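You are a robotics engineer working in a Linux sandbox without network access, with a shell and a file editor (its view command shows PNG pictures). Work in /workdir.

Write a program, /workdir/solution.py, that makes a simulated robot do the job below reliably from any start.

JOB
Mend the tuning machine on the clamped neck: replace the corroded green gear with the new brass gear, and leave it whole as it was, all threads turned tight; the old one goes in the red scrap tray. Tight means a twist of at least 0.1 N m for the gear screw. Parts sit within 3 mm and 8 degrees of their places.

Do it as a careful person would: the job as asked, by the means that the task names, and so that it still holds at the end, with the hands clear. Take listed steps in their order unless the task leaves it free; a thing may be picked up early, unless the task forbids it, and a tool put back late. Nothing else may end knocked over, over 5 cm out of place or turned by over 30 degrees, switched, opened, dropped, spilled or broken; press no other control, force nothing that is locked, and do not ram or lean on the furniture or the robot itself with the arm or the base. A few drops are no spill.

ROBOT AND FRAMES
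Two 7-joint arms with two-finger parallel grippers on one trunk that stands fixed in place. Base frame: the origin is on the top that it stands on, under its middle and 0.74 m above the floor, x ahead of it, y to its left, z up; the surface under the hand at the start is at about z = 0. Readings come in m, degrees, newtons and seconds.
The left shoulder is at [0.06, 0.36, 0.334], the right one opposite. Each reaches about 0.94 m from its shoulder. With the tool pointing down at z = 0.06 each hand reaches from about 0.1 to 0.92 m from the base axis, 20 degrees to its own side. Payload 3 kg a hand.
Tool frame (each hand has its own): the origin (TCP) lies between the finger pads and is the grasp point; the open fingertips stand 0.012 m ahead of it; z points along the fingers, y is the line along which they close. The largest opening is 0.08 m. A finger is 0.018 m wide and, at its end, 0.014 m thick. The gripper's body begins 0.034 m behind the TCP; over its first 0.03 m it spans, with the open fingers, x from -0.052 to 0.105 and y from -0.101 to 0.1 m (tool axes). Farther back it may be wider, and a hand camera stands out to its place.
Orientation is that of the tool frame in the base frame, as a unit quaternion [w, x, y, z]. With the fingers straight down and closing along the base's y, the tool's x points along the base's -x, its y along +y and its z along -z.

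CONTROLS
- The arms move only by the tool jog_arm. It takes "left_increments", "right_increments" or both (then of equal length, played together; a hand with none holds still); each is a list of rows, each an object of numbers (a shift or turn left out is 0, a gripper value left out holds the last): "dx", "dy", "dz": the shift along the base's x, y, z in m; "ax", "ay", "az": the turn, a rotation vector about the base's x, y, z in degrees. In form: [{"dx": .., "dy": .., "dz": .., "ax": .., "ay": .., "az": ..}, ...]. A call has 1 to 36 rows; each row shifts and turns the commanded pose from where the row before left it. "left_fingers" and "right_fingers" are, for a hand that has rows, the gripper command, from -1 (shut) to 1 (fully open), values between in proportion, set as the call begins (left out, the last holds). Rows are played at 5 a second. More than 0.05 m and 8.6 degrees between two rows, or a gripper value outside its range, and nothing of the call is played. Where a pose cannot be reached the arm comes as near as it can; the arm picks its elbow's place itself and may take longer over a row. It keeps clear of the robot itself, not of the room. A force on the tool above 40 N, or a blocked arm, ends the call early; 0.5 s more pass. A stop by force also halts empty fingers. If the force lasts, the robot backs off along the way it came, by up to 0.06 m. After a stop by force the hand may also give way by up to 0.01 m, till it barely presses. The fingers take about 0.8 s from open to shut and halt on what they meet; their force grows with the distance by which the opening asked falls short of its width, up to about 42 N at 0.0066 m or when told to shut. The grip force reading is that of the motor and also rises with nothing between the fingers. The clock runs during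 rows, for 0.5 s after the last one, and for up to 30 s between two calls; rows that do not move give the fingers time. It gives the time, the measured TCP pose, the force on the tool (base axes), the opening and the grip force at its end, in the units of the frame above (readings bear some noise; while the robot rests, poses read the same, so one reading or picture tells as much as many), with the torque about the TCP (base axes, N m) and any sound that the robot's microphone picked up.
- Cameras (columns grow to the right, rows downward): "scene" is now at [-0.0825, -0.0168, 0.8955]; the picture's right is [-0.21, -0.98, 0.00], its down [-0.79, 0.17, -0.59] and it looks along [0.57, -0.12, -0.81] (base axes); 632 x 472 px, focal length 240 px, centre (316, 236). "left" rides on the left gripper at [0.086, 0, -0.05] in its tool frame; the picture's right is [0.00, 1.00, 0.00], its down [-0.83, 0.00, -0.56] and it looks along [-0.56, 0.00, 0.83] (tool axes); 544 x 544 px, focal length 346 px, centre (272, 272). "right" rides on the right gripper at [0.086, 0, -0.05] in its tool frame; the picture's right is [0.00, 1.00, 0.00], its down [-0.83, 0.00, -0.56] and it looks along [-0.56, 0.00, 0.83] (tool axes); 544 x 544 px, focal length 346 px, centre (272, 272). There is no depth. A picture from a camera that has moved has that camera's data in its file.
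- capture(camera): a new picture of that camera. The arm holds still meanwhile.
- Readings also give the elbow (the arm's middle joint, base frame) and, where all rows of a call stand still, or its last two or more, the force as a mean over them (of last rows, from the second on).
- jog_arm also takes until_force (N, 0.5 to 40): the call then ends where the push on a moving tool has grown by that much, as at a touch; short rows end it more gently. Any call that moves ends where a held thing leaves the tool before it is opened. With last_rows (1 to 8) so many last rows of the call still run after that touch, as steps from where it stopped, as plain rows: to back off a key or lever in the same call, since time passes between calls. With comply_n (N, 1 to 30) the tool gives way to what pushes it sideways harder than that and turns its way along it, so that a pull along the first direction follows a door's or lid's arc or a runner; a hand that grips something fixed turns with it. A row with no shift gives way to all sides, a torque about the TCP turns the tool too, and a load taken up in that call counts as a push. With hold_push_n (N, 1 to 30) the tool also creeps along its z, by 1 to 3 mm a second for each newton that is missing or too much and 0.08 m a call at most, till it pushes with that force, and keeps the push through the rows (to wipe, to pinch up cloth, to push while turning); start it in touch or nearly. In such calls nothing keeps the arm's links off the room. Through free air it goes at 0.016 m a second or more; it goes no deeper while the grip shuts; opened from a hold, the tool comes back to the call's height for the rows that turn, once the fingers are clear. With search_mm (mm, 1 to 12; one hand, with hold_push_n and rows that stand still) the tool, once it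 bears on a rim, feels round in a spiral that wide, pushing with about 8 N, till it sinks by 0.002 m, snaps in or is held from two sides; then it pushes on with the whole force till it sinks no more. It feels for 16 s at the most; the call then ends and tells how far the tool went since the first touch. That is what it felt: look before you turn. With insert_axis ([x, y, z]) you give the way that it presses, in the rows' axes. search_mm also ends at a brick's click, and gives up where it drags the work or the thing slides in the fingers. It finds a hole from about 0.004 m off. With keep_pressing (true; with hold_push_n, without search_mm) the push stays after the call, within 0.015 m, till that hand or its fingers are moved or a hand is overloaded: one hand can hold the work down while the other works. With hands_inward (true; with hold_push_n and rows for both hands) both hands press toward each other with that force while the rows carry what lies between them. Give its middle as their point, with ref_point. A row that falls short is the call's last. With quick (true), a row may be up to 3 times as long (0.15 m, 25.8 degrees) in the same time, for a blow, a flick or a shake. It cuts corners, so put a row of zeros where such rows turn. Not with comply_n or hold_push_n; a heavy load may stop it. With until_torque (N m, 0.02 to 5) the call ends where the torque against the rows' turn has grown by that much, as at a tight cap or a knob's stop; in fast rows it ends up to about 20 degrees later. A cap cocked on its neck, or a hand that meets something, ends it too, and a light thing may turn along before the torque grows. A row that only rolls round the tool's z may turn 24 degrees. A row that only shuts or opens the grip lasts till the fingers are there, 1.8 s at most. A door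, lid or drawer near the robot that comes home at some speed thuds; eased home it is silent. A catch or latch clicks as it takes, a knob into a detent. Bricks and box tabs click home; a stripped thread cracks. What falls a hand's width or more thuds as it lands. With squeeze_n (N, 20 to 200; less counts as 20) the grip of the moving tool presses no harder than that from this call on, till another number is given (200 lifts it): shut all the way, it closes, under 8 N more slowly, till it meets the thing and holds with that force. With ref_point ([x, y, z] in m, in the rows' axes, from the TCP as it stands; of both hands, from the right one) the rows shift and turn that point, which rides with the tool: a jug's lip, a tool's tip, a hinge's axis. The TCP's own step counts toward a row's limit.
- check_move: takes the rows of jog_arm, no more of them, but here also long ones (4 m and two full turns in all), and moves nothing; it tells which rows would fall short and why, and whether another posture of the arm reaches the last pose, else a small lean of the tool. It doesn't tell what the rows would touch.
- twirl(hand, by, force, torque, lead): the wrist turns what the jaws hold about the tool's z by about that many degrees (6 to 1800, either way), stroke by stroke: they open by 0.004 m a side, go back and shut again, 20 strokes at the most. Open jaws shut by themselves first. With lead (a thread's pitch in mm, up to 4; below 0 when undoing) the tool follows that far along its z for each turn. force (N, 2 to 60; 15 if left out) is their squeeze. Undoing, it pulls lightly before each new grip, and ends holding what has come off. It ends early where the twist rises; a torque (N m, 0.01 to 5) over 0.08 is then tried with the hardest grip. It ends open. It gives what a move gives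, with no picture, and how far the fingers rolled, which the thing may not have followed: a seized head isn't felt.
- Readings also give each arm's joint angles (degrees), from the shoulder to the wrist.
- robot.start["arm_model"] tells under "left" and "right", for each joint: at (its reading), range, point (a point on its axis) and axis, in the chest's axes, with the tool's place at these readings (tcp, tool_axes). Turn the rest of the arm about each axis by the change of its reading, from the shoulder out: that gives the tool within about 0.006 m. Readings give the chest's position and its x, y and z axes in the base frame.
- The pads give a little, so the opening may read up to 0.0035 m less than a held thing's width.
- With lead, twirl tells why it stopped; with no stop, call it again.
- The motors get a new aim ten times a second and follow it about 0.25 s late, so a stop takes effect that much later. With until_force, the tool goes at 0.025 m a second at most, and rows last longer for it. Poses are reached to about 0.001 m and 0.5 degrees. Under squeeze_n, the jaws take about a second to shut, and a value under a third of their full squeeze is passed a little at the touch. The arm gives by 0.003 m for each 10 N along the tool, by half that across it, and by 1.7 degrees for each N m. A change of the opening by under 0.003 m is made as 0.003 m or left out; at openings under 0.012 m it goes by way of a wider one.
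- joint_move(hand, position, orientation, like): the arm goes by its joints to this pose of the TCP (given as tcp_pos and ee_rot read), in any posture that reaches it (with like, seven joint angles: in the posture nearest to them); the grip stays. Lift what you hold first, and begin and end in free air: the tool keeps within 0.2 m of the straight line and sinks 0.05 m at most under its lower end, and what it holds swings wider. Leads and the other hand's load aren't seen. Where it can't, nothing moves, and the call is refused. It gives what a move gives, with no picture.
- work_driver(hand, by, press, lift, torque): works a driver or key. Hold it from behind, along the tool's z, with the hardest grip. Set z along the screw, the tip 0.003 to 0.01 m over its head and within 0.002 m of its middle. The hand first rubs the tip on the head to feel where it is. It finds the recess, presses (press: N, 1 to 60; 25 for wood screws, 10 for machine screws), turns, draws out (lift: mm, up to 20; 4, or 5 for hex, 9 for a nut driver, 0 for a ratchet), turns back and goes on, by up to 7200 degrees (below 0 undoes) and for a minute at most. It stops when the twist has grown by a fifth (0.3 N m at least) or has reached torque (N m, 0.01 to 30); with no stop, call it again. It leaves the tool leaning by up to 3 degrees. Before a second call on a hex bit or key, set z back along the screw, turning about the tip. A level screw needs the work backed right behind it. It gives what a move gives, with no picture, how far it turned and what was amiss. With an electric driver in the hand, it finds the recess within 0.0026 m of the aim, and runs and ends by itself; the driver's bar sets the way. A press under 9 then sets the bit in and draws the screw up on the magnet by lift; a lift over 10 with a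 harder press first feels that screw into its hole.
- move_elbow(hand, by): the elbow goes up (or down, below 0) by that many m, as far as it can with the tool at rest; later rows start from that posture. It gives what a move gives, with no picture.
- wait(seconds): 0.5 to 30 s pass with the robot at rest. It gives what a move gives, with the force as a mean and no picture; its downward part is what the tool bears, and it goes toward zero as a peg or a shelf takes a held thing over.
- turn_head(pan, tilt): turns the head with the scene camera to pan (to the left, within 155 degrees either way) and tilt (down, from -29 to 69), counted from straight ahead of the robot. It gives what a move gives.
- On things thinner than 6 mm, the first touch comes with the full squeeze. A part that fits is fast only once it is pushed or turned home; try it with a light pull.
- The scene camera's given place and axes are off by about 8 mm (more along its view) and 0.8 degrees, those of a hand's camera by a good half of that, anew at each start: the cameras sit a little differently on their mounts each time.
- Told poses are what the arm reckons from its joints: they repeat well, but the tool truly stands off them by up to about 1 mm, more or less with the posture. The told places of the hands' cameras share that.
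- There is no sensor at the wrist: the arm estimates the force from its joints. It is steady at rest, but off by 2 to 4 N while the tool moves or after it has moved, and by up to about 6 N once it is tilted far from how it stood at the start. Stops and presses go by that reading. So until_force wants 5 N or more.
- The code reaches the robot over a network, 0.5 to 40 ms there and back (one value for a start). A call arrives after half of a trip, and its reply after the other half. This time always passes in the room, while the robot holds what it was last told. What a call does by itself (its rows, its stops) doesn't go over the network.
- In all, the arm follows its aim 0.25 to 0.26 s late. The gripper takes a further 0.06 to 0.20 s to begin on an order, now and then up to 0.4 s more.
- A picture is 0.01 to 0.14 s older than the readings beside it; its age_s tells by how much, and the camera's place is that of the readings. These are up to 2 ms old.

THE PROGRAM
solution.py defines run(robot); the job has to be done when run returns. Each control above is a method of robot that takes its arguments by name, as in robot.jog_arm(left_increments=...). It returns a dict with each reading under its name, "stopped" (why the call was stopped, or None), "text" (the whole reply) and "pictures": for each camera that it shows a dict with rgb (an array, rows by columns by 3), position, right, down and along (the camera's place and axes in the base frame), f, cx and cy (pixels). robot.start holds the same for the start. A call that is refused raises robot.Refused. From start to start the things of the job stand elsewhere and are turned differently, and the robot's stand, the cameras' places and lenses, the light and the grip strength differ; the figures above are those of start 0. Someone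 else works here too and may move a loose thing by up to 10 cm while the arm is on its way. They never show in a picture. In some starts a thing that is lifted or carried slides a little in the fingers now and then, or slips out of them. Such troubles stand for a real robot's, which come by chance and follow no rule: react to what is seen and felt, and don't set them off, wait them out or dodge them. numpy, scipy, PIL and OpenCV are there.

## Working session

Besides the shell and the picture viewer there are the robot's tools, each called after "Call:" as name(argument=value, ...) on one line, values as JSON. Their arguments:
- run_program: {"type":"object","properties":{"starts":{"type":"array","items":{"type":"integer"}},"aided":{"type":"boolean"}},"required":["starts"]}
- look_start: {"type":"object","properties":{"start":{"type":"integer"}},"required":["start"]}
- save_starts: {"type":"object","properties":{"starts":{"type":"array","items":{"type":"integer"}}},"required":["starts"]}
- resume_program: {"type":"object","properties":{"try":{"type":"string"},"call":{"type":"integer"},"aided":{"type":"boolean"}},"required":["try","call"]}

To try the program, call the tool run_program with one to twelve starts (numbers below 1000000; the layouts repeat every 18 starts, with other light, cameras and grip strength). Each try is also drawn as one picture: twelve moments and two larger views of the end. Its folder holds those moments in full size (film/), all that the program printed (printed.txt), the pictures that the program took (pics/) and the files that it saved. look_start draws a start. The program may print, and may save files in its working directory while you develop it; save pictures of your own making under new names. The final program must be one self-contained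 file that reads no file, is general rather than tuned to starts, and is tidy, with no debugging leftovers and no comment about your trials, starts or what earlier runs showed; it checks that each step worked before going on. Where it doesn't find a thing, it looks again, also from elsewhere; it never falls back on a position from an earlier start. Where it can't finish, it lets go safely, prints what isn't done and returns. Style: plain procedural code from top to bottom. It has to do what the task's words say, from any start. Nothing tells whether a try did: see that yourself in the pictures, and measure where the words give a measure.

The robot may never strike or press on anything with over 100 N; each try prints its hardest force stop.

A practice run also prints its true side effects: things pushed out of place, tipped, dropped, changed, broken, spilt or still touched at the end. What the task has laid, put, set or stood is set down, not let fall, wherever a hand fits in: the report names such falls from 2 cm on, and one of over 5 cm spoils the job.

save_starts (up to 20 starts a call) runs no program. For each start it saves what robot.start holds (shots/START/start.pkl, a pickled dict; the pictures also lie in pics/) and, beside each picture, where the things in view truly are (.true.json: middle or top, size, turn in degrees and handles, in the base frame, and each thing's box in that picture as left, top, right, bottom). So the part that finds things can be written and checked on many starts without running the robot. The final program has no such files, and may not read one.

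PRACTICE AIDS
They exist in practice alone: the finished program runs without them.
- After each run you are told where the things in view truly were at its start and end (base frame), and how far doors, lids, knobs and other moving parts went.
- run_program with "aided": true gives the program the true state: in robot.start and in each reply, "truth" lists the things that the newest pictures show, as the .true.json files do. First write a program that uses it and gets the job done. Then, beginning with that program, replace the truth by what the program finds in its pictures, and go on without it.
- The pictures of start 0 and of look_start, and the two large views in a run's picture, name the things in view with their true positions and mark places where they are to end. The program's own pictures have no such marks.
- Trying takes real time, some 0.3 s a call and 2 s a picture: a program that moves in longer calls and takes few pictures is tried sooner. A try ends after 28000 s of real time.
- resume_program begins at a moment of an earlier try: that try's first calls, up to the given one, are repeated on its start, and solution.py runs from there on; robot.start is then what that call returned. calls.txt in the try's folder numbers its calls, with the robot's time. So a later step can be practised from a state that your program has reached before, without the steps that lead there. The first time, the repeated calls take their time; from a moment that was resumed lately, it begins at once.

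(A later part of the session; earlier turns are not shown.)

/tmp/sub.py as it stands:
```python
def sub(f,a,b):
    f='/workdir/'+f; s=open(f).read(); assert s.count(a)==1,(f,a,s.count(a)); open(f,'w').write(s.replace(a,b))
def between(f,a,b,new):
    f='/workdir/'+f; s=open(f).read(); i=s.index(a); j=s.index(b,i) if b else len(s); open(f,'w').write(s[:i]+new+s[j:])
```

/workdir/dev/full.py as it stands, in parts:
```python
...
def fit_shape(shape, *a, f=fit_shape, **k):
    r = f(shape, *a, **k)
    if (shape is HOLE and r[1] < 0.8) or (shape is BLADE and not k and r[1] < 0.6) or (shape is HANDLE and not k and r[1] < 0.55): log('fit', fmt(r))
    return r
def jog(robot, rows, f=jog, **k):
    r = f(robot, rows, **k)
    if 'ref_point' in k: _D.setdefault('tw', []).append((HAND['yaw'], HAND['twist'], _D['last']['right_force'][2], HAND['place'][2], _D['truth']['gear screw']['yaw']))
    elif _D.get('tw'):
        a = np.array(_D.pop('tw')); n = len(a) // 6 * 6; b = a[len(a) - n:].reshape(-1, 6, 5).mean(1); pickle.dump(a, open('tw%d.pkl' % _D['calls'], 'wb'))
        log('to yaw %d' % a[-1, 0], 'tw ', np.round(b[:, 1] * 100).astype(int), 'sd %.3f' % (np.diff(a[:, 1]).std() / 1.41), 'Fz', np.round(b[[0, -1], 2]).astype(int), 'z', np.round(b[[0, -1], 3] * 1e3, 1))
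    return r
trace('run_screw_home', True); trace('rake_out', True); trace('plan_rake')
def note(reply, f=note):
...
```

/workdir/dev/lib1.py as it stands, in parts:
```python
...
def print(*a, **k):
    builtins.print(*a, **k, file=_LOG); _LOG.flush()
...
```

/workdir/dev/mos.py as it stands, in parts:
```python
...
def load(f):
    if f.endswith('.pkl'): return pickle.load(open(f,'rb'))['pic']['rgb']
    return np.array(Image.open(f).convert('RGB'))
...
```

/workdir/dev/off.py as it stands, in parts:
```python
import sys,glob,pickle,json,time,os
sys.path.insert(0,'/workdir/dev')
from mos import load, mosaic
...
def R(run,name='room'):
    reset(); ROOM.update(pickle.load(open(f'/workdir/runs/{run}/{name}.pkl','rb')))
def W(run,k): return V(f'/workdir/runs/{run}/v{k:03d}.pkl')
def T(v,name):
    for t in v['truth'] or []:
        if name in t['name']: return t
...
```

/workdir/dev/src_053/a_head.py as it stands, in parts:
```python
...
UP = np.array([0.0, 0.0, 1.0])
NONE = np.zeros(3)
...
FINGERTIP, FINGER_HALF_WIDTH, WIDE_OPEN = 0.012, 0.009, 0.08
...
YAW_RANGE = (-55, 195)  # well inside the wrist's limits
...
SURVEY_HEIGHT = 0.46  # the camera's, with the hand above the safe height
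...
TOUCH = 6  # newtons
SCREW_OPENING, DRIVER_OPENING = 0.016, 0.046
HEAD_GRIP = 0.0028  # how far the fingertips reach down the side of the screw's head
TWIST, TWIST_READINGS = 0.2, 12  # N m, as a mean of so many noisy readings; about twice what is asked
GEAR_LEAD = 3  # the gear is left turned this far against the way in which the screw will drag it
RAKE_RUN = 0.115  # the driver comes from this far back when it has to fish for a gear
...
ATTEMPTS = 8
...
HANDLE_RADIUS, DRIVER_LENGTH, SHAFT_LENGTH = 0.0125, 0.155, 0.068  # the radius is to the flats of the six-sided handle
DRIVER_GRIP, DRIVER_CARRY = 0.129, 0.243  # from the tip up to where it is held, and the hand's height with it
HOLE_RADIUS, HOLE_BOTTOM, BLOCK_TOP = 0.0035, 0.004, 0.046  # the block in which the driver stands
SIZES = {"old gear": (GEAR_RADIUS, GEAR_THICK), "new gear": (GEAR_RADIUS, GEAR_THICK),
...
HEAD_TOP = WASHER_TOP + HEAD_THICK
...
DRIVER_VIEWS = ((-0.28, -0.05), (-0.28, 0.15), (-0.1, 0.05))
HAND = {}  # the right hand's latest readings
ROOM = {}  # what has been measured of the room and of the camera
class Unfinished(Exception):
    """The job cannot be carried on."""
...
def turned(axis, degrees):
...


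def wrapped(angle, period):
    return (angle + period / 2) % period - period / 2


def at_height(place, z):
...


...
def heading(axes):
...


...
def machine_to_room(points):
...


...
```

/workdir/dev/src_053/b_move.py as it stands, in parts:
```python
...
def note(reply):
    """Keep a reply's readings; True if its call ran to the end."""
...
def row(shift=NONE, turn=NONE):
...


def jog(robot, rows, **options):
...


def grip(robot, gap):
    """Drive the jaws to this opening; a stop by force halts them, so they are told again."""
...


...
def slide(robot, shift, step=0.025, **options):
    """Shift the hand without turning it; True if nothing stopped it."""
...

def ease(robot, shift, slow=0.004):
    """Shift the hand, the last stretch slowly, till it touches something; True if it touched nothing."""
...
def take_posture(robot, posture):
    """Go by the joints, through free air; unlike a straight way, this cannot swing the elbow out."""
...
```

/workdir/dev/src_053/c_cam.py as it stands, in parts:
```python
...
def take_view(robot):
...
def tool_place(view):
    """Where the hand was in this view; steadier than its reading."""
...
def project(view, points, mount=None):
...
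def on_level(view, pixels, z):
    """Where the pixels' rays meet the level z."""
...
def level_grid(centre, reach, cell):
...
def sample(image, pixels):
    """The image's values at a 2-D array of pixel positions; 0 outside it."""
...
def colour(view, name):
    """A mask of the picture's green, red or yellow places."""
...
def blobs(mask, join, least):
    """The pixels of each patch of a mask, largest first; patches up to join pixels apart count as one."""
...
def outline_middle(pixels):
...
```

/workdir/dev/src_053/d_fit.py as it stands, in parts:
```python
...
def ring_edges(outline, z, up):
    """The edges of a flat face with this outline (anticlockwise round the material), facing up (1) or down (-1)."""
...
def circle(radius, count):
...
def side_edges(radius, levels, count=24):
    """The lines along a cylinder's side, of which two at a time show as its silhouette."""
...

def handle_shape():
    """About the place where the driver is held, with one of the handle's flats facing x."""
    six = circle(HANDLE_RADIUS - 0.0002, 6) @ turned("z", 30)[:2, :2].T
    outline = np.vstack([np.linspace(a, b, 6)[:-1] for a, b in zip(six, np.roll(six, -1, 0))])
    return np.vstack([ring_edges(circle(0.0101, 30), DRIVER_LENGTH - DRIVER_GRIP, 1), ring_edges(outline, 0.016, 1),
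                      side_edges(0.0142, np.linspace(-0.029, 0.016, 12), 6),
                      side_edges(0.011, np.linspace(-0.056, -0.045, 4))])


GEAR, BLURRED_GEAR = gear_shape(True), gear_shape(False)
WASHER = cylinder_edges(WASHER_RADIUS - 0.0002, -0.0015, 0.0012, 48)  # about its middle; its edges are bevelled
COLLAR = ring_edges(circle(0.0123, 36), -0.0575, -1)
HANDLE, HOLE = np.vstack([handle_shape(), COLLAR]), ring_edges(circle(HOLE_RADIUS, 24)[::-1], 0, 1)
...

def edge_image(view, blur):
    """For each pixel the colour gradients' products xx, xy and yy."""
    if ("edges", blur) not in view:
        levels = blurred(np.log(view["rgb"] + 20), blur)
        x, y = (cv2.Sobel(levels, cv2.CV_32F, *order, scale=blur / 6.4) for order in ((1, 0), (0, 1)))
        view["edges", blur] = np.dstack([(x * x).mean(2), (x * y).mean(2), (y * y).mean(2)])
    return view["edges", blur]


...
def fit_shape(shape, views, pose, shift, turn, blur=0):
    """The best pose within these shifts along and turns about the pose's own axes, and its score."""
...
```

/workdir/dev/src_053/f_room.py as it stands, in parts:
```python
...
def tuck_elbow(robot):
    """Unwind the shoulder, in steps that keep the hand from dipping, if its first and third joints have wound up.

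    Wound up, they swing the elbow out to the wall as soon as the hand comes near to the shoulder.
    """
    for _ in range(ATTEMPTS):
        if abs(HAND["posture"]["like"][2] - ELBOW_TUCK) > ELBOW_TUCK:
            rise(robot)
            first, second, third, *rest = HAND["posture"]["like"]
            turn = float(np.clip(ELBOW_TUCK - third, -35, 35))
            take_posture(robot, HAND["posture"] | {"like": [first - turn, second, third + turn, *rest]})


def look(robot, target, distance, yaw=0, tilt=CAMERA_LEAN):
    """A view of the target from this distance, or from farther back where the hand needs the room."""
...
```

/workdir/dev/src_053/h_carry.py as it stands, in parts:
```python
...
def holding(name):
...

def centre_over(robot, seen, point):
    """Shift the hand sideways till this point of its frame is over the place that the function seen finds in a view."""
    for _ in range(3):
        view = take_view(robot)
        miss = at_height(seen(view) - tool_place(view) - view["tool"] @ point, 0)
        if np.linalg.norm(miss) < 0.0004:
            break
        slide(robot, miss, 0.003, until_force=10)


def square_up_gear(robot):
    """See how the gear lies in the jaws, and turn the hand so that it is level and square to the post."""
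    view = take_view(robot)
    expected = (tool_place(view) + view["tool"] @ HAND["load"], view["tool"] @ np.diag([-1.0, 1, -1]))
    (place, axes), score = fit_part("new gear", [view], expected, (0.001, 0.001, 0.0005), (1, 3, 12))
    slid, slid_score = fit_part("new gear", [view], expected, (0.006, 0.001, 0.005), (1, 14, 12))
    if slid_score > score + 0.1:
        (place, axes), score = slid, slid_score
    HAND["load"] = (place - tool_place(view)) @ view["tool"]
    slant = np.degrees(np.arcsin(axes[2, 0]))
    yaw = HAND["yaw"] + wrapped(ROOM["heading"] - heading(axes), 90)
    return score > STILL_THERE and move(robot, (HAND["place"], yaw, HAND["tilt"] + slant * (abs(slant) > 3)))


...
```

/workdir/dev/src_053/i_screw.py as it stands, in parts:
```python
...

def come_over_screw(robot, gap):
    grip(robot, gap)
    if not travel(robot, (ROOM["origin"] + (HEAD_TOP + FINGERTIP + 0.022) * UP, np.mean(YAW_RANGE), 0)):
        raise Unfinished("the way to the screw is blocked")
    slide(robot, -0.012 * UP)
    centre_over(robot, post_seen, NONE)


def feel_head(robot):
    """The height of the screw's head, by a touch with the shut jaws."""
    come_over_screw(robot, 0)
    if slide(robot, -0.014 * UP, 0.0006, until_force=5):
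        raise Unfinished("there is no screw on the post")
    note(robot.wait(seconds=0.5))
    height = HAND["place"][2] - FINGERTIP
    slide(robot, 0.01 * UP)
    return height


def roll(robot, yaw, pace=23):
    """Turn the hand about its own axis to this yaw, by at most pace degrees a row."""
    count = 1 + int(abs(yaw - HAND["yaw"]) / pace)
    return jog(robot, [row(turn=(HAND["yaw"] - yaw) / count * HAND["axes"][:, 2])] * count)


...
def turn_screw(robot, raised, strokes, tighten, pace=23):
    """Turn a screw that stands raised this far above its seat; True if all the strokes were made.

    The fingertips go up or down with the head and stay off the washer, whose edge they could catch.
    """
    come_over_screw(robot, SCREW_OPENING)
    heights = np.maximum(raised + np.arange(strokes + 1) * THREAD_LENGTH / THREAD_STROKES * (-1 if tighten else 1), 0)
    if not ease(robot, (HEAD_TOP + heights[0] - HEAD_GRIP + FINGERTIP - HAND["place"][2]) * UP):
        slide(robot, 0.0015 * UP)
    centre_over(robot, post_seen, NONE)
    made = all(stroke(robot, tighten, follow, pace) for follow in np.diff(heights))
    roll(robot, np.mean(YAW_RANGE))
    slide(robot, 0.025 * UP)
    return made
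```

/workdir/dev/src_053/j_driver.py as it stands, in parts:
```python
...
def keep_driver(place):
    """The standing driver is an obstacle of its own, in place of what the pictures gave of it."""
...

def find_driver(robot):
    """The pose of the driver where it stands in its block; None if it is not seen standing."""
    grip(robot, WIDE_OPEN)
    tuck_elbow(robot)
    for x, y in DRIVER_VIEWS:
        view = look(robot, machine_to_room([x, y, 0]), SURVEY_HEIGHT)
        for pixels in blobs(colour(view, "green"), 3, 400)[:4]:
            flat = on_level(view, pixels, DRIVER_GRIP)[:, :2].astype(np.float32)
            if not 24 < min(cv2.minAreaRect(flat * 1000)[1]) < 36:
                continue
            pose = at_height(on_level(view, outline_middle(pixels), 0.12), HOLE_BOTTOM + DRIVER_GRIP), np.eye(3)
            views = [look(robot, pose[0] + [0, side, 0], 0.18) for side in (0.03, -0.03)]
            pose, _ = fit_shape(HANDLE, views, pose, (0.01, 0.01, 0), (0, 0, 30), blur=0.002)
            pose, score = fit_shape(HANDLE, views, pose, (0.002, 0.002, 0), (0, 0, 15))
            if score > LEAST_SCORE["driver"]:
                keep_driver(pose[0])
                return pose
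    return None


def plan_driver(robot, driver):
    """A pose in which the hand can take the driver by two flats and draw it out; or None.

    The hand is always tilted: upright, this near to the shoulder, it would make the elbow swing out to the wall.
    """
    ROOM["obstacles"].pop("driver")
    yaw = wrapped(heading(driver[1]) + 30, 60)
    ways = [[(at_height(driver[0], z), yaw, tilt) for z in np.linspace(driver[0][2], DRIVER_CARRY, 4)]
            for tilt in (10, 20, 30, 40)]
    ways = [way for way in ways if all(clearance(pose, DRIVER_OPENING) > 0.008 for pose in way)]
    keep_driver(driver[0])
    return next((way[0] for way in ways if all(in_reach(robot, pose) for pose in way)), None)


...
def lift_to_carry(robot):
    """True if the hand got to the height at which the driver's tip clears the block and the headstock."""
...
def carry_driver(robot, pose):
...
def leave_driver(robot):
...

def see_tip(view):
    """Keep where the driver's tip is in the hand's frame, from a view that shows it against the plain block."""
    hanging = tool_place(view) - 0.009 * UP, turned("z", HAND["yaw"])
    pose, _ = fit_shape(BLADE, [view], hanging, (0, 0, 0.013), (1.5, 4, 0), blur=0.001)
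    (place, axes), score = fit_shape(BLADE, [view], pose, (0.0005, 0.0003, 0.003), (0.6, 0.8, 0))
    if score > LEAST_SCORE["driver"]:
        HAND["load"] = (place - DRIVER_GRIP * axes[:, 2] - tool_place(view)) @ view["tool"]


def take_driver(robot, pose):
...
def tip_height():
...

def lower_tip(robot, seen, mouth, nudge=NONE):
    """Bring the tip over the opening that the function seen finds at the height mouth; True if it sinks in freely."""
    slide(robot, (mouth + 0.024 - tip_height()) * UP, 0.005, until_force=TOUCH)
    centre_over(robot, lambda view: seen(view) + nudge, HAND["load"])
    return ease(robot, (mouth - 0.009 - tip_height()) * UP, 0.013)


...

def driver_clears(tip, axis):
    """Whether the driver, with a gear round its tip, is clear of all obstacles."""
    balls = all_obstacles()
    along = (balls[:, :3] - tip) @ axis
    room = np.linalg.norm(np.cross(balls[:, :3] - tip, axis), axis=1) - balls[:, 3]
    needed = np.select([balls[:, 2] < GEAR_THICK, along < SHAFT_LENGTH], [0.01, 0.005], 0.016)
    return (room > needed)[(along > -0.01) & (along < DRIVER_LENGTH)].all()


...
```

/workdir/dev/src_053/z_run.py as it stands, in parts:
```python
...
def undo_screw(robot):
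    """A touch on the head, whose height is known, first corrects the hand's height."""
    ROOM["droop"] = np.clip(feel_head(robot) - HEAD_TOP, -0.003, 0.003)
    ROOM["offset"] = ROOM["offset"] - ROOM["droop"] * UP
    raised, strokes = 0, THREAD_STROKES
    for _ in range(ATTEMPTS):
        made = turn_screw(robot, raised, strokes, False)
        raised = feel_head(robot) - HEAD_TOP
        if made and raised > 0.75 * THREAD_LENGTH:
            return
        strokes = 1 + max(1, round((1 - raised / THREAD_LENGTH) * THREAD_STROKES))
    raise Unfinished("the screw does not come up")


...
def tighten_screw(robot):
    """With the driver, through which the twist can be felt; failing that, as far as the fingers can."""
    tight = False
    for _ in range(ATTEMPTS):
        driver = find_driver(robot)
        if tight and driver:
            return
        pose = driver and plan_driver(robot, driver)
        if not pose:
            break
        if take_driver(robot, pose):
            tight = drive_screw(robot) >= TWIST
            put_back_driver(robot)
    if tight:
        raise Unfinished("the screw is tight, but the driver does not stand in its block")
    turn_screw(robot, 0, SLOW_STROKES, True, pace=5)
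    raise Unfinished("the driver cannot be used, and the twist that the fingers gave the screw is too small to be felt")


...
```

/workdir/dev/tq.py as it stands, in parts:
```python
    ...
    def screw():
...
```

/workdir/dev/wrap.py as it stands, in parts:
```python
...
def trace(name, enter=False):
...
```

```bash
cd /workdir; export OMP_NUM_THREADS=1 OPENBLAS_NUM_THREADS=1; cat > dev/_e.py <<'E'
import sys; sys.path.insert(0,'/workdir/dev')
from sub import *
between('src/d_fit.py','def handle_shape','GEAR, BLURRED_GEAR','')
between('src/d_fit.py','COLLAR = ','\n\ndef edge_image','''HOLE = ring_edges(circle(HOLE_RADIUS, 24)[::-1], 0, 1)
BLADE = np.vstack([ring_edges(circle(0.0123, 36), -0.0575, -1),  # with the handle's collar; about where it is held
                   ring_edges(circle(0.003, 24), 0.0075 - DRIVER_GRIP, -1),
                   side_edges(0.003, np.linspace(0.0085, 0.025, 7) - DRIVER_GRIP)])
''')
sub('src/a_head.py','''TWIST, TWIST_READINGS = 0.2, 12  # N m, as a mean of so many noisy readings; about twice what is asked
''','''TWIST_AIM, TWIST_SURE = 0.25, 0.17  # N m; both leave a margin over what is asked, since the readings are rough
TWIST_READINGS, TWIST_STEP = 12, 2  # a twist is the mean of so many readings, so many degrees apart
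''')
sub('src/a_head.py','''HOLE_RADIUS, HOLE_BOTTOM''','''HANDLE_TOP = 0.149  # the height at which the standing driver's flats end
HOLE_RADIUS, HOLE_BOTTOM''')
between('src/j_driver.py','def find_driver','def plan_driver','''def handle_seen(views):
    """The pose of a driver that stands under these views, from the six-sided cut that they share; or None."""
    grid = level_grid(at_height(np.mean([view["place"] for view in views], 0), HANDLE_TOP), 0.03, 0.00025)
    shared = np.prod([sample(colour(view, "green"), project(view, grid)) for view in views], 0) > 0.5
    for cells in blobs(shared, 3, 100)[:1]:
        points = grid[tuple(cells.astype(int).T[::-1])]
        around = (points - points.mean(0)) @ [1, 1j, 0]
        sixfold = -(around ** 6).sum() / (np.abs(around) ** 6).sum()
        if 0.85 < len(points) * 0.00025 ** 2 / (np.sqrt(12) * HANDLE_RADIUS ** 2) < 1.3 and abs(sixfold) > 0.05:
            return at_height(points.mean(0), HOLE_BOTTOM + DRIVER_GRIP), turned("z", np.angle(sixfold, deg=True) / 6)
    return None


def find_driver(robot):
    """The pose of the driver where it stands in its block, with a flat facing its x; None if it is not seen standing."""
    grip(robot, WIDE_OPEN)
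    tuck_elbow(robot)
    for x, y in DRIVER_VIEWS:
        view = look(robot, machine_to_room([x, y, 0]), SURVEY_HEIGHT)
        for pixels in blobs(colour(view, "green"), 3, 400)[:4]:
            flat = on_level(view, pixels, DRIVER_GRIP)[:, :2].astype(np.float32)
            if not 24 < min(cv2.minAreaRect(flat * 1000)[1]) < 36:
                continue
            place = on_level(view, outline_middle(pixels), 0.12)
            pose = handle_seen([look(robot, place + [0, side, 0], 0.193) for side in (0.03, -0.03)])
            if pose:
                keep_driver(pose[0])
                return pose
    return None


''')
between('src/j_driver.py','def see_tip','    (place, axes), score','''def see_tip(view):
    """Keep where the driver's tip is in the hand's frame, from a view that shows it against the plain block.

    How far it has slid down in the jaws does not show when the tilted camera looks along it.
    """
    slip = 0.013 if HAND["tilt"] < 15 else 0
    hanging = tool_place(view) - 0.7 * slip * UP, turned("z", HAND["yaw"])
    pose, _ = fit_shape(BLADE, [view], hanging, (0, 0, slip), (1.5, 4, 0), blur=0.001)
''')
between('src/j_driver.py','def lower_tip','def driver_clears','''def sink_tip(robot, z, slow):
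    """Go down till the tip touches something, or is at least as low as z however it is held; True if it is."""
    extra = HAND["place"][2] - tip_height() - DRIVER_GRIP
    return ease(robot, (z + DRIVER_GRIP - HAND["place"][2]) * UP, slow + max(extra, 0))


def lower_tip(robot, seen, mouth, nudge=NONE):
    """Bring the tip over the opening that the function seen finds at the height mouth; True if it sinks in freely."""
    slide(robot, (mouth + 0.024 - tip_height()) * UP, 0.005, until_force=TOUCH)
    centre_over(robot, lambda view: seen(view) + nudge, HAND["load"])
    return sink_tip(robot, mouth - 0.009, 0.013)


def turn_driver(robot, angles):
    """Turn the driver about its tip in these steps, clockwise below 0; the twist that the arm then reads."""
    jog(robot, [row(turn=angle * UP) for angle in angles], ref_point=(HAND["axes"] @ HAND["load"]).tolist())
    return HAND["twist"]


def idle_twist(robot):
    """What the arm reads while it turns the driver in free air; it is not nought, and it changes with the posture."""
    return np.mean([turn_driver(robot, [-TWIST_STEP]) for _ in range(TWIST_READINGS)])


def drive_screw(robot):
    """True if the screw is tight: it gave more twist than the same turn gives afterwards in free air."""
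    def may_turn():
        return HAND["yaw"] > YAW_RANGE[0] + 15 and holding("driver") and not HAND["stopped"]

    if not carry_driver(robot, (ROOM["origin"] + DRIVER_CARRY * UP, YAW_RANGE[1] - 30, HAND["tilt"])):
        return False
    idle = idle_twist(robot)
    while may_turn() and not lower_tip(robot, post_seen, HEAD_TOP):
        slide(robot, -0.003 * UP, 0.001)  # the arm's give now presses the tip into the recess
        twists = [idle] * TWIST_READINGS
        while np.mean(twists) < idle + TWIST_AIM and may_turn():
            twists = twists[1:] + [turn_driver(robot, [-TWIST_STEP])]
        jog(robot, [row(turn=UP)] * 5 + [row(0.002 * UP, 0.5 * UP)] * 5)  # under twist, the tip is jammed in the recess
        if not (lift_to_carry(robot) and holding("driver")):
            break
        turn_driver(robot, [(TWIST_READINGS * TWIST_STEP - 7.5) / 3] * 3)
        idle = idle_twist(robot)
        if np.mean(twists) > idle + TWIST_SURE:
            return True
    return False


def put_back_driver(robot):
    """Stand the driver in its hole again, unless it has slipped out of the jaws."""
    if lift_to_carry(robot):
        take_posture(robot, ROOM["posture"])
    for nudge in [(0, 0)] * 2 + list(circle(0.0015, 6)):
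        deep = False
        if carry_driver(robot, ROOM["over hole"]):
            see_tip(take_view(robot))
            if lower_tip(robot, hole_seen, BLOCK_TOP, at_height(nudge, 0)):
                sink_tip(robot, HOLE_BOTTOM - 0.004, 0.008)
                deep = tip_height() < (HOLE_BOTTOM + BLOCK_TOP) / 2
        if deep or not holding("driver"):
            leave_driver(robot)
            return
    raise Unfinished("the driver does not go back into its block")


''')
sub('src/z_run.py','tight = drive_screw(robot) >= TWIST','tight = drive_screw(robot)')
between('src/h_carry.py','def centre_over','def square_up_gear','''def centre_over(robot, seen, point):
    """Shift the hand sideways till this point of its frame is over the place that the function seen finds in a view.

    Returns that place's height as the views show it.
    """
    heights = []
    for _ in range(3):
        view = take_view(robot)
        place = seen(view)
        heights.append(place[2])
        miss = at_height(place - tool_place(view) - view["tool"] @ point, 0)
        if np.linalg.norm(miss) < 0.0004:
            break
        slide(robot, miss, 0.003, until_force=10)
    return np.mean(heights)


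''')
sub('src/i_screw.py','''def come_over_screw(robot, gap):
''','''def come_over_screw(robot, gap):
    """Returns the hand's height at which its fingertips would be level with the top of the seated screw."""
''')
sub('src/i_screw.py','''    slide(robot, -0.012 * UP)
    centre_over(robot, post_seen, NONE)
''','''    slide(robot, -0.012 * UP)
    return centre_over(robot, post_seen, NONE) + HEAD_TOP + FINGERTIP
''')
between('src/i_screw.py','def feel_head','def roll','''def feel_head(robot):
    """How far the screw stands raised above its seat, by a touch with the shut jaws."""
    level = come_over_screw(robot, 0)
    if slide(robot, -0.014 * UP, 0.0006, until_force=5):
        raise Unfinished("there is no screw on the post")
    note(robot.wait(seconds=0.5))
    raised = HAND["place"][2] - level
    slide(robot, 0.01 * UP)
    return raised


''')
sub('src/i_screw.py','    come_over_screw(robot, SCREW_OPENING)','    level = come_over_screw(robot, SCREW_OPENING)')
sub('src/i_screw.py','(HEAD_TOP + heights[0] - HEAD_GRIP + FINGERTIP - HAND["place"][2])','(level + heights[0] - HEAD_GRIP - HAND["place"][2])')
s=open('/workdir/src/z_run.py').read().replace('feel_head(robot) - HEAD_TOP','feel_head(robot)'); open('/workdir/src/z_run.py','w').write(s)
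E
python dev/_e.py; awk 'length>120{print FILENAME": "FNR}' src/*.py
cat > dev/_a.py <<'E'
exec(open('/workdir/dev/off.py').read())
tips,heads=pickle.load(open('/workdir/dev/dset.pkl','rb'))
out=[]
for run,k,yaw,c in heads:
    R(run); r=handle_seen([W(run,k),W(run,k+1)])
    if r is None: print('none',run,k); continue
    out.append((wrapped(heading(r[1])-yaw-30,60),*((r[0]-c-ROOM['offset'])[:2]*1e3)))
print(np.percentile(out,[0,10,50,90,100],axis=0).round(2))
E
python dev/_a.py
```

```text
src/j_driver.py: 26
[[-2.01 -2.47 -2.06]
 [-0.69 -1.78 -1.2 ]
 [ 0.17 -0.5  -0.63]
 [ 0.99  0.74  0.65]
 [ 2.17  1.8   1.88]]
```

```bash
cd /workdir; export OMP_NUM_THREADS=1 OPENBLAS_NUM_THREADS=1; cat > dev/_e.py <<'E'
import sys; sys.path.insert(0,'/workdir/dev')
from sub import *
sub('src/j_driver.py','''"""The pose of the driver where it stands in its block, with a flat facing its x; None if it is not seen standing."""''','''"""The pose of the driver in its block, with a flat facing its x; None if it is not seen standing."""''')
sub('src/j_driver.py','''    while may_turn() and not lower_tip(robot, post_seen, HEAD_TOP):
''','''    for _ in range(ATTEMPTS):
        if not may_turn() or lower_tip(robot, post_seen, HEAD_TOP):
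            break
''')
sub('dev/full.py',''' or (shape is HANDLE and not k and r[1] < 0.55)''','')
sub('dev/full.py',"if 'ref_point' in k: _D","if 'ref_point' in k and len(rows) == 1: _D")
open('/workdir/dev/full.py','a').write('''''')
sub('dev/full.py',"trace('run_screw_home', True);","trace('idle_twist'); trace('run_screw_home', True);")
E
python dev/_e.py; awk 'length>120{print FILENAME": "FNR}' src/*.py
cat > dev/_a.py <<'E'
exec(open('/workdir/dev/off.py').read())
s=open('/workdir/dev/src_053/d_fit.py').read(); exec(s[s.index('def handle_shape'):s.index('def edge_image')])
tips,heads=pickle.load(open('/workdir/dev/dset.pkl','rb'))
out=[]
for run,k,yaw,c in heads[::5]:
    R(run); vs=[W(run,k),W(run,k+1)]; r=handle_seen(vs)
    p,_=fit_shape(HANDLE,vs,r,(0.003,0.003,0),(0,0,5))
    out.append(((r[0]-p[0])[:2]*1e3))
print(np.percentile(out,[0,10,50,90,100],axis=0).round(2))
E
python dev/_a.py; dev/build.sh dev/full.py
```

```text
[[-0.69 -0.52]
 [-0.55 -0.41]
 [-0.32 -0.13]
 [-0.07  0.54]
 [ 0.    0.61]]
1626 solution.py
```

Call:
run_program(starts=[114,110,132,150,168,83,78,135,137,139,141,142], aided=true)

```text
start 114: the program ran to its end; ended at 679 s after 534 calls; force stops 0; side effects: none; picture: runs/054_start114/film.png
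truly, at the start (base frame, m): new brass gear middle [0.505, -0.35, 0.004], turned -76.0 degrees; thick gear washer middle [0.579, -0.255, 0.072], turned 180.0 degrees; gear screw middle [0.579, -0.255, 0.071], turned -180.0 degrees; corroded green gear middle [0.579, -0.255, 0.066], turned 180.0 degrees; tray top [0.502, -0.21, 0.004], turned -56.0 degrees; leaflet middle [0.349, -0.589, 0.133], turned 174.0 degrees; green cross screwdriver middle [0.244, -0.346, 0.082], turned -180.0 degrees; red scrap tray middle [0.502, -0.21, 0.011], turned -56.0 degrees
truly, at the end (base frame, m): new brass gear middle [0.579, -0.255, 0.066], turned 90.0 degrees; thick gear washer middle [0.58, -0.255, 0.072], turned -164.0 degrees; gear screw middle [0.579, -0.255, 0.071], turned 94.0 degrees; corroded green gear middle [0.485, -0.204, 0.008], turned 90.0 degrees; tray top [0.502, -0.21, 0.004], turned -56.0 degrees; green cross screwdriver middle [0.242, -0.345, 0.082], turned -180.0 degrees; leaflet middle [0.349, -0.589, 0.133], turned 174.0 degrees; red scrap tray middle [0.502, -0.21, 0.011], turned -56.0 degrees
The new gear is on, its screw is tight and the old gear lies in the tray.

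start 110: the program ran to its end; ended at 664 s after 537 calls; force stops 0; side effects: none; picture: runs/054_start110/film.png
truly, at the start (base frame, m): new brass gear middle [0.412, -0.12, 0.004], turned -79.0 degrees; thick gear washer middle [0.629, -0.105, 0.072], turned 180.0 degrees; gear screw middle [0.629, -0.105, 0.071], turned -180.0 degrees; corroded green gear middle [0.629, -0.105, 0.066], turned 180.0 degrees; tray top [0.549, -0.138, 0.004], turned 63.0 degrees; leaflet middle [0.396, -0.371, 0.133], turned -178.0 degrees; green cross screwdriver middle [0.294, -0.196, 0.082], turned -180.0 degrees; red scrap tray middle [0.549, -0.138, 0.011], turned 63.0 degrees
truly, at the end (base frame, m): corroded green gear middle [0.544, -0.144, 0.008], turned 114.0 degrees; tray top [0.549, -0.138, 0.004], turned 63.0 degrees; green cross screwdriver middle [0.293, -0.194, 0.082], turned -179.0 degrees; leaflet middle [0.396, -0.371, 0.133], turned -178.0 degrees; red scrap tray middle [0.549, -0.138, 0.011], turned 63.0 degrees
The new gear is on, its screw is tight and the old gear lies in the tray.

start 132: the program crashed; ended at 728 s after 610 calls; force stops 0; side effects: tm driver is still touched; picture: runs/054_start132/film.png
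truly, at the start (base frame, m): new brass gear middle [0.505, -0.35, 0.004], turned -76.0 degrees; thick gear washer middle [0.579, -0.255, 0.072], turned 180.0 degrees; gear screw middle [0.579, -0.255, 0.071], turned 180.0 degrees; corroded green gear middle [0.579, -0.255, 0.066], turned 180.0 degrees; tray top [0.502, -0.21, 0.004], turned -56.0 degrees; leaflet middle [0.348, -0.589, 0.133], turned 174.0 degrees; green cross screwdriver middle [0.244, -0.346, 0.082], turned 180.0 degrees; red scrap tray middle [0.502, -0.21, 0.011], turned -56.0 degrees
truly, at the end (base frame, m): new brass gear middle [0.579, -0.255, 0.066], turned 92.0 degrees; thick gear washer middle [0.579, -0.256, 0.072], turned -130.0 degrees; gear screw middle [0.579, -0.255, 0.071], turned 148.0 degrees; corroded green gear middle [0.485, -0.205, 0.008], turned 90.0 degrees; tray top [0.502, -0.21, 0.004], turned -56.0 degrees; green cross screwdriver middle [0.577, -0.255, 0.16], turned 146.0 degrees; red scrap tray middle [0.502, -0.21, 0.011], turned -56.0 degrees; leaflet middle [0.348, -0.589, 0.133], turned 174.0 degrees
Traceback (most recent call last):
  File "solution.py", line 1626, in run
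    f(Spy(robot)); log('END')
    ~^^^^^^^^^^^^
  File "solution.py", line 1514, in run
    step(robot)
    ~~~~^^^^^^^
  File "solution.py", line 1622, in tighten_screw
    try: f(robot)
         ~^^^^^^^
  File "solution.py", line 1571, in g
    try: r = f(*a, **k)
             ~^^^^^^^^^
  File "solution.py", line 1482, in tighten_screw
    tight = drive_screw(robot)
  File "solution.py", line 1571, in g
    try: r = f(*a, **k)
             ~^^^^^^^^^
  File "solution.py", line 1296, in drive_screw
    jog(robot, [row(turn=UP)] * 5 + [row(0.002 * UP, 0.5 * UP)] * 5)  # under twist, the tip is jammed in the recess
    ~~~^^^^^^^^^^^^^^^^^^^^^^^^^^^^^^^^^^^^^^^^^^^^^^^^^^^^^^^^^^^^^
  File "solution.py", line 1616, in jog
    log('to yaw %d' % a[-1, 0], 'tw ', np.round(b[:, 1] * 100).astype(int), 'sd %.3f' % (np.diff(a[:, 1]).std() / 1.41), 'Fz', np.round(b[[0, -1], 2]).astype(int), 'z', np.round(b[[0, -1], 3] * 1e3, 1))
                                                                                                                                        ~^^^^^^^^^^^^
IndexError: index 0 is out of bounds for axis 0 with size 0

start 150: the program ran to its end; ended at 719 s after 565 calls; force stops 0; side effects: none; picture: runs/054_start150/film.png
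truly, at the start (base frame, m): new brass gear middle [0.505, -0.35, 0.004], turned -76.0 degrees; thick gear washer middle [0.579, -0.255, 0.072], turned 180.0 degrees; gear screw middle [0.579, -0.255, 0.071], turned -180.0 degrees; corroded green gear middle [0.579, -0.255, 0.066], turned 180.0 degrees; tray top [0.502, -0.21, 0.004], turned -56.0 degrees; leaflet middle [0.349, -0.589, 0.133], turned 174.0 degrees; red scrap tray middle [0.502, -0.21, 0.011], turned -56.0 degrees; green cross screwdriver middle [0.244, -0.346, 0.082], turned -180.0 degrees
truly, at the end (base frame, m): thick gear washer middle [0.579, -0.256, 0.072], turned -166.0 degrees; gear screw middle [0.579, -0.255, 0.071], turned 76.0 degrees; corroded green gear middle [0.484, -0.207, 0.008], turned 91.0 degrees; tray top [0.501, -0.211, 0.004], turned -55.0 degrees; green cross screwdriver middle [0.243, -0.345, 0.082], turned -180.0 degrees; leaflet middle [0.349, -0.589, 0.133], turned 174.0 degrees; red scrap tray middle [0.501, -0.211, 0.011], turned -55.0 degrees
The new gear is on, its screw is tight and the old gear lies in the tray.

start 168: the program ran to its end; ended at 796 s after 658 calls; force stops 0; side effects: none; picture: runs/054_start168/film.png
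truly, at the start (base frame, m): new brass gear middle [0.505, -0.35, 0.004], turned -76.0 degrees; thick gear washer middle [0.579, -0.255, 0.072], turned 180.0 degrees; gear screw middle [0.579, -0.255, 0.071], turned -180.0 degrees; corroded green gear middle [0.579, -0.255, 0.066], turned 180.0 degrees; tray top [0.502, -0.21, 0.004], turned -56.0 degrees; green cross screwdriver middle [0.244, -0.346, 0.082], turned -180.0 degrees; red scrap tray middle [0.502, -0.21, 0.011], turned -56.0 degrees; leaflet middle [0.349, -0.589, 0.133], turned 174.0 degrees
truly, at the end (base frame, m): thick gear washer middle [0.579, -0.256, 0.072], turned 163.0 degrees; gear screw middle [0.579, -0.255, 0.071], turned 27.0 degrees; corroded green gear middle [0.486, -0.204, 0.008], turned 90.0 degrees; tray top [0.502, -0.21, 0.004], turned -56.0 degrees; green cross screwdriver middle [0.242, -0.345, 0.082], turned -175.0 degrees; leaflet middle [0.349, -0.589, 0.133], turned 174.0 degrees; red scrap tray middle [0.502, -0.21, 0.011], turned -56.0 degrees
The new gear is on, its screw is tight and the old gear lies in the tray.

start 83: the program ran to its end; ended at 538 s after 412 calls; force stops 0; side effects: none; picture: runs/054_start83/film.png
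truly, at the start (base frame, m): new brass gear middle [0.512, -0.115, 0.004], turned 18.0 degrees; thick gear washer middle [0.629, -0.055, 0.072], turned 180.0 degrees; gear screw middle [0.629, -0.055, 0.071], turned -180.0 degrees; corroded green gear middle [0.629, -0.055, 0.066], turned 180.0 degrees; tray top [0.419, 0.024, 0.004], turned 69.0 degrees; leaflet middle [0.399, -0.345, 0.133], turned -178.0 degrees; green cross screwdriver middle [0.294, -0.146, 0.082], turned -180.0 degrees; red scrap tray middle [0.419, 0.024, 0.011], turned 69.0 degrees
truly, at the end (base frame, m): new brass gear middle [0.58, -0.075, 0.073], turned 65.0 degrees; thick gear washer middle [0.498, -0.033, 0.002], turned 136.0 degrees; gear screw middle [0.498, -0.033, 0.007], turned 78.0 degrees; corroded green gear middle [0.419, 0.024, 0.008], turned 104.0 degrees; tray top [0.419, 0.024, 0.004], turned 69.0 degrees; green cross screwdriver middle [0.295, -0.146, 0.082], turned 179.0 degrees; red scrap tray middle [0.419, 0.024, 0.011], turned 69.0 degrees; leaflet middle [0.399, -0.345, 0.133], turned -178.0 degrees
Stopped, since the new gear is nowhere to be seen. Not done: fit the new gear, put back the washer and screw, run the screw home, tighten the screw and put the driver back.

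start 78: the program ran to its end; ended at 710 s after 573 calls; force stops 0; side effects: none; picture: runs/054_start78/film.png
truly, at the start (base frame, m): new brass gear middle [0.505, -0.35, 0.004], turned -76.0 degrees; thick gear washer middle [0.579, -0.255, 0.072], turned 180.0 degrees; gear screw middle [0.579, -0.255, 0.071], turned -180.0 degrees; corroded green gear middle [0.579, -0.255, 0.066], turned 180.0 degrees; tray top [0.502, -0.21, 0.004], turned -56.0 degrees; leaflet middle [0.349, -0.589, 0.133], turned 174.0 degrees; green cross screwdriver middle [0.244, -0.346, 0.082], turned -180.0 degrees; red scrap tray middle [0.502, -0.21, 0.011], turned -56.0 degrees
truly, at the end (base frame, m): corroded green gear middle [0.485, -0.206, 0.008], turned 91.0 degrees; tray top [0.501, -0.211, 0.004], turned -56.0 degrees; green cross screwdriver middle [0.243, -0.345, 0.082], turned -180.0 degrees; leaflet middle [0.349, -0.589, 0.133], turned 174.0 degrees; red scrap tray middle [0.501, -0.211, 0.011], turned -56.0 degrees
The new gear is on, its screw is tight and the old gear lies in the tray.

start 135: the program ran to its end; ended at 716 s after 583 calls; force stops 0; side effects: none; picture: runs/054_start135/film.png
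truly, at the start (base frame, m): new brass gear middle [0.538, 0.01, 0.004], turned 160.0 degrees; thick gear washer middle [0.629, -0.055, 0.072], turned 180.0 degrees; gear screw middle [0.629, -0.055, 0.071], turned 180.0 degrees; corroded green gear middle [0.629, -0.055, 0.066], turned 180.0 degrees; tray top [0.442, -0.009, 0.004], turned -57.0 degrees; leaflet middle [0.389, -0.344, 0.133], turned -178.0 degrees; green cross screwdriver middle [0.294, -0.146, 0.082], turned 180.0 degrees; red scrap tray middle [0.442, -0.009, 0.011], turned -57.0 degrees
truly, at the end (base frame, m): new brass gear middle [0.629, -0.055, 0.066], turned -90.0 degrees; thick gear washer middle [0.629, -0.056, 0.072], turned -169.0 degrees; gear screw middle [0.629, -0.055, 0.071], turned 79.0 degrees; corroded green gear middle [0.443, -0.009, 0.008], turned 150.0 degrees; tray top [0.442, -0.009, 0.004], turned -57.0 degrees; green cross screwdriver middle [0.295, -0.146, 0.082], turned -179.0 degrees; leaflet middle [0.389, -0.344, 0.133], turned -178.0 degrees; red scrap tray middle [0.442, -0.009, 0.011], turned -57.0 degrees
The new gear is on, its screw is tight and the old gear lies in the tray.

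start 137: the program ran to its end; ended at 671 s after 582 calls; force stops 0; side effects: none; picture: runs/054_start137/film.png
truly, at the start (base frame, m): new brass gear middle [0.512, -0.115, 0.004], turned 18.0 degrees; thick gear washer middle [0.629, -0.055, 0.072], turned 180.0 degrees; gear screw middle [0.629, -0.055, 0.071], turned -180.0 degrees; corroded green gear middle [0.629, -0.055, 0.066], turned 180.0 degrees; tray top [0.419, 0.024, 0.004], turned 69.0 degrees; leaflet middle [0.399, -0.345, 0.133], turned -178.0 degrees; green cross screwdriver middle [0.294, -0.146, 0.082], turned -180.0 degrees; red scrap tray middle [0.419, 0.024, 0.011], turned 69.0 degrees
truly, at the end (base frame, m): thick gear washer middle [0.629, -0.055, 0.072], turned -156.0 degrees; gear screw middle [0.629, -0.055, 0.071], turned 70.0 degrees; corroded green gear middle [0.418, 0.023, 0.008], turned 105.0 degrees; tray top [0.419, 0.024, 0.004], turned 69.0 degrees; green cross screwdriver middle [0.294, -0.144, 0.082], turned -180.0 degrees; leaflet middle [0.399, -0.345, 0.133], turned -178.0 degrees; red scrap tray middle [0.419, 0.024, 0.011], turned 69.0 degrees
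The new gear is on, its screw is tight and the old gear lies in the tray.

start 139: the program ran to its end; ended at 693 s after 566 calls; force stops 0; side effects: none; picture: runs/054_start139/film.png
truly, at the start (base frame, m): new brass gear middle [0.525, -0.06, 0.004], turned -15.0 degrees; thick gear washer middle [0.629, -0.105, 0.072], turned 180.0 degrees; gear screw middle [0.629, -0.105, 0.071], turned -180.0 degrees; corroded green gear middle [0.629, -0.105, 0.066], turned 180.0 degrees; tray top [0.49, -0.176, 0.004], turned -92.0 degrees; leaflet middle [0.404, -0.384, 0.133], turned -178.0 degrees; green cross screwdriver middle [0.294, -0.196, 0.082], turned -180.0 degrees; red scrap tray middle [0.49, -0.176, 0.011], turned -92.0 degrees
truly, at the end (base frame, m): new brass gear middle [0.629, -0.105, 0.066], turned 90.0 degrees; thick gear washer middle [0.629, -0.106, 0.072], turned 92.0 degrees; gear screw middle [0.629, -0.105, 0.071], turned -8.0 degrees; corroded green gear middle [0.49, -0.177, 0.008], turned 129.0 degrees; tray top [0.49, -0.176, 0.004], turned -92.0 degrees; green cross screwdriver middle [0.293, -0.196, 0.082], turned 180.0 degrees; leaflet middle [0.404, -0.384, 0.133], turned -178.0 degrees; red scrap tray middle [0.49, -0.176, 0.011], turned -92.0 degrees
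The new gear is on, its screw is tight and the old gear lies in the tray.

start 141: the program ran to its end; ended at 645 s after 534 calls; force stops 0; side effects: none; picture: runs/054_start141/film.png
truly, at the start (base frame, m): new brass gear middle [0.509, -0.03, 0.004], turned -175.0 degrees; thick gear washer middle [0.629, -0.105, 0.072], turned 180.0 degrees; gear screw middle [0.629, -0.105, 0.071], turned -180.0 degrees; corroded green gear middle [0.629, -0.105, 0.066], turned 180.0 degrees; tray top [0.362, -0.08, 0.004], turned 180.0 degrees; leaflet middle [0.406, -0.404, 0.133], turned 172.0 degrees; green cross screwdriver middle [0.294, -0.196, 0.082], turned -180.0 degrees
truly, at the end (base frame, m): new brass gear middle [0.629, -0.105, 0.066], turned -90.0 degrees; thick gear washer middle [0.63, -0.105, 0.072], turned 173.0 degrees; corroded green gear middle [0.363, -0.079, 0.008], turned -179.0 degrees; tray top [0.362, -0.08, 0.004], turned -180.0 degrees; green cross screwdriver middle [0.295, -0.196, 0.082], turned -180.0 degrees; leaflet middle [0.406, -0.404, 0.133], turned 172.0 degrees; red scrap tray middle [0.362, -0.08, 0.011], turned -180.0 degrees
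The new gear is on, its screw is tight and the old gear lies in the tray.

start 142: the program ran to its end; ended at 655 s after 542 calls; force stops 0; side effects: none; picture: runs/054_start142/film.png
truly, at the start (base frame, m): new brass gear middle [0.486, -0.031, 0.004], turned 24.0 degrees; thick gear washer middle [0.629, -0.105, 0.072], turned 180.0 degrees; gear screw middle [0.629, -0.105, 0.071], turned -180.0 degrees; corroded green gear middle [0.629, -0.105, 0.066], turned 180.0 degrees; tray top [0.362, -0.08, 0.004], turned 180.0 degrees; leaflet middle [0.405, -0.367, 0.133], turned 173.0 degrees; green cross screwdriver middle [0.294, -0.196, 0.082], turned -180.0 degrees; red scrap tray middle [0.362, -0.08, 0.011], turned 180.0 degrees
truly, at the end (base frame, m): new brass gear middle [0.629, -0.105, 0.066], turned 0.0 degrees; thick gear washer middle [0.629, -0.106, 0.072], turned -163.0 degrees; gear screw middle [0.629, -0.105, 0.071], turned 95.0 degrees; corroded green gear middle [0.364, -0.079, 0.008], turned 180.0 degrees; tray top [0.362, -0.08, 0.004], turned 180.0 degrees; green cross screwdriver middle [0.293, -0.196, 0.082], turned 180.0 degrees; leaflet middle [0.405, -0.367, 0.133], turned 173.0 degrees; red scrap tray middle [0.362, -0.08, 0.011], turned 180.0 degrees
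The new gear is on, its screw is tight and the old gear lies in the tray.
```

```bash
cd /workdir; dev/S 054; for d in runs/054_start*; do echo "${d##*/} $(grep -hE "to yaw|idle_twist" $d/log.txt | cut -c12-150 | sed 's/   */ /g; s/sd.*//; s/to yaw//; s/\[ /[/; s/tw //; s/= idle_twist  *->/I/' | tr '\n' '|')"; done
```

```text
== 78 GRIP22.1 ts2 drv1 (-1.1 0.2 66.0) -3.0 0;(-1.1 0.2 72.0) -172.0 0;(-1.1 0.2 71.0) 44.0 0;
 64 74.5 ELBOW [0.2831, -0.4111, 0.5669] [-19.6, 30.5, 18.9, 111.6, -9.9, 74.0, 5.6] [(-31.4 -64.6 104.3), -0.1096, 34.08]
 101 115.2 ELBOW [0.269, -0.462, 0.5629] [-42.2, 35.0, 51.3, 128.1, -47.6, 38.3, -151.1] [(-0.7 0.9 87.2), -55.13, -0.5121]
 247 332.3 ELBOW [0.252, -0.517, 0.546] [-51.4, 37.5, 39.6, 136.8, -153.2, 15.3, -61.1] [(-73.8 -95.1 51.7), 190.1, 29.91]
== 83 GRIP20.3 ts1 drv0 
 250 300.6 < pick_up -> False
 271 321.2 > rake_out new gear (-45.4 1.3 4.0)
 318 405.3 < pick_up -> False
 339 432.6 STOP row 8 the held thing left the tool (-26.9 -11.6 98.5) [-0.2, -1.1, -0.2] 0.0
 339 432.6 < put_on_post -> False
 365 469.8 SHORT [(33.2 50.1 160.3), 0, 34.25] [(32.1 35.0 160.2), -0.06736, 34.19]
 368 475.4 SHORT [(85.3 94.8 144.3), 0, 34.25] [(32.3 34.7 160.6), -0.03377, 34.3]
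 371 477.1 SHORT [(85.3 34.8 144.3), 0, 34.25] [(32.2 34.7 159.3), -0.03377, 34.3]
== 110 GRIP32.7 ts2 drv1 (-0.8 0.3 66.0) 179.0 0;(0.2 0.3 72.0) -180.0 0;(-0.8 0.3 71.0) 76.0 0;
== 114 GRIP24.2 ts2 drv1 (-1.4 0.4 66.0) 90.0 0;(-0.4 0.4 72.0) -164.0 0;(-1.4 0.4 71.0) 94.0 0;
 64 77.3 ELBOW [0.2851, -0.4102, 0.566] [-19.1, 30.8, 18.5, 111.2, -9.6, 74.5, 5.3] [(-30.5 -63.8 104.5), -0.03393, 34.44]
 105 119.7 ELBOW [0.2678, -0.4591, 0.5649] [-41.4, 34.4, 50.5, 128.0, -45.8, 38.1, -152.4] [(-0.0 -0.8 86.7), -55.03, -0.3663]
 258 339.3 ELBOW [0.179, -0.4989, 0.6049] [-72.2, 24.4, 59.5, 154.4, -29.7, 19.9, -81.6] [(-73.4 -96.0 70.0), 20.26, -12.12]
== 132 GRIP38.4 ts2 drv1 [  0.3  -0.1 -51.1] room (-1.3 -0.1 160.0) yaw 146.0 tilt 1 [0.082, 0.238] gap 0.0247 screw 148.0;(0.7 -0.1 66.0) 92.0 0;(0.7 -1.1 72.0) -130.0 0;(0.7 -0.1 71.0) 148.0 0;
 65 74.8 ELBOW [0.284, -0.418, 0.565] [-22.0, 31.1, 21.5, 111.6, -11.3, 74.4, 6.5] [(-31.8 -64.9 104.5), -0.07567, 34.3]
 102 113.7 ELBOW [0.269, -0.472, 0.5581] [-44.2, 36.6, 53.2, 127.9, -49.6, 39.4, -150.6] [(0.3 -0.1 86.8), -55.13, -0.1015]
 260 339.7 ELBOW [0.1782, -0.507, 0.601] [-73.7, 25.8, 60.3, 154.1, -33.3, 20.7, -78.8] [(-74.0 -95.1 69.8), 19.65, -11.83]
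== 135 GRIP41.5 ts2 drv1 (-0.9 -0.0 66.0) -90.0 0;(-0.9 -1.0 72.0) -169.0 0;(-0.9 -0.0 71.0) 79.0 0;
 187 240.2 SHORT [(42.9 30.0 136.3), 0, 34.25] [(34.3 28.5 140.9), -0.07554, 34.44]
== 137 GRIP25.6 ts2 drv1 (-0.5 -0.9 66.0) 88.0 0;(-0.5 -0.9 72.0) -156.0 0;(-0.5 -0.9 71.0) 70.0 0;
 194 240.6 SHORT [(42.9 30.0 136.3), 0, 34.25] [(35.4 29.2 140.4), -0.03368, 34.19]
== 139 GRIP28.8 ts2 drv1 (0.4 -0.4 66.0) 90.0 0;(0.4 -1.4 72.0) 92.0 0;(0.4 -0.4 71.0) -8.0 0;
== 141 GRIP41.2 ts2 drv1 (-0.8 0.2 66.0) -90.0 0;(0.2 0.2 72.0) 173.0 0;(-0.8 0.2 71.0) 62.0 0;
== 142 GRIP35.9 ts2 drv1 (-0.4 0.6 66.0) 0.0 0;(-0.4 -0.4 72.0) -163.0 0;(-0.4 0.6 71.0) 95.0 0;
 336 410.6 STOP row 1 the held thing left the tool (0.7 -0.9 107.3) [0.1, -1.3, 3.1] 0.0
 336 410.6 < put_on_post -> False
== 150 GRIP29.2 ts2 drv1 (0.1 -0.8 66.0) 89.0 0;(0.1 -1.8 72.0) -166.0 0;(0.1 -0.8 71.0) 76.0 0;
 65 79.1 ELBOW [0.2831, -0.419, 0.565] [-22.6, 31.1, 22.1, 111.7, -11.7, 74.5, 6.7] [(-32.3 -65.4 104.2), 0.177, 34.3]
 109 123.1 ELBOW [0.2691, -0.474, 0.5571] [-44.7, 36.9, 53.5, 127.9, -49.5, 39.2, -150.9] [(-0.1 0.2 86.8), -55.03, 0.2075]
 265 354.0 ELBOW [0.176, -0.512, 0.599] [-74.8, 26.5, 60.7, 154.2, -35.1, 20.6, -77.9] [(-73.8 -94.4 69.6), 19.87, -11.94]
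== 168 GRIP20.6 ts2 drv2 (-0.8 1.0 66.0) 84.0 0;(-0.8 0.0 72.0) 163.0 0;(-0.8 1.0 71.0) 27.0 0;
 101 114.3 ELBOW [0.2641, -0.415, 0.583] [-29.1, 28.0, 38.1, 129.3, -32.2, 32.8, -161.8] [(-0.9 0.5 87.2), -54.92, 0.3051]
 258 345.8 ELBOW [0.188, -0.4562, 0.6192] [-60.8, 18.1, 52.2, 156.2, -11.0, 15.7, -94.8] [(-72.8 -94.4 69.1), 19.69, -11.89]
054_start110  I 0.1492|  141 [20 10] |  69 [26 12 13 22 36 44] | I 0.1275|  69 [15 11] |
054_start114  I -0.095|  140 [-5 -14] |  87 [-22 -1 12 24] | I -0.065|  87 [-8 -6] |
054_start132  I -0.1558|  141 [-23 -8] |  73 [-4 -5 6 3 16] | I 0.03333|  73 [5 2] |  -34 [11 17 16 26 24 13 15 22 36] | I 0.17|  -34 [19 15] |
054_start135  I 0.0375|  141 [3 4] |  -16 [3 3 7 9 3 -4 10 11 2 -3 10 25 37] | I 0.05083|  -16 [6 4] |
054_start137  I 0.07|  140 [3 11] |  -26 [-1 -3 -3 0 1 0 7 11 0 3 17 19 29 37] | I 0.1325|  -26 [9 17] |
054_start139  I -0.2083|  141 [-21 -20] |  75 [-25 -26 -27 2 15] | I -0.125|  75 [-12 -13] |
054_start141  I -0.0075|  141 [1 -2] |  55 [-2 -2 -8 -5 1 24 29] | I -0.105|  54 [-13 -8] |
054_start142  I -0.1292|  141 [-16 -10] |  89 [-21 -23 4 21] | I -0.125|  89 [-13 -12] |
054_start150  I -0.001667|  141 [0 0] |  70 [-9 -8 -5 4 18 34] | I -0.01417|  69 [1 -4] |
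054_start168  I 0.2392|  141 [14 34] |  11 [12 13 -7 9 15 0 10 18 18 9] | I 0.1442|  141 [13 16] |  100 [13 27 55] | I 0.1408|  98 [13 15] |
054_start78  I -0.07083|  140 [-4 -10] |  37 [-15 -20 -8 10 -3 12 10 26] | I -0.06083|  36 [-18 6] |
054_start83 
```

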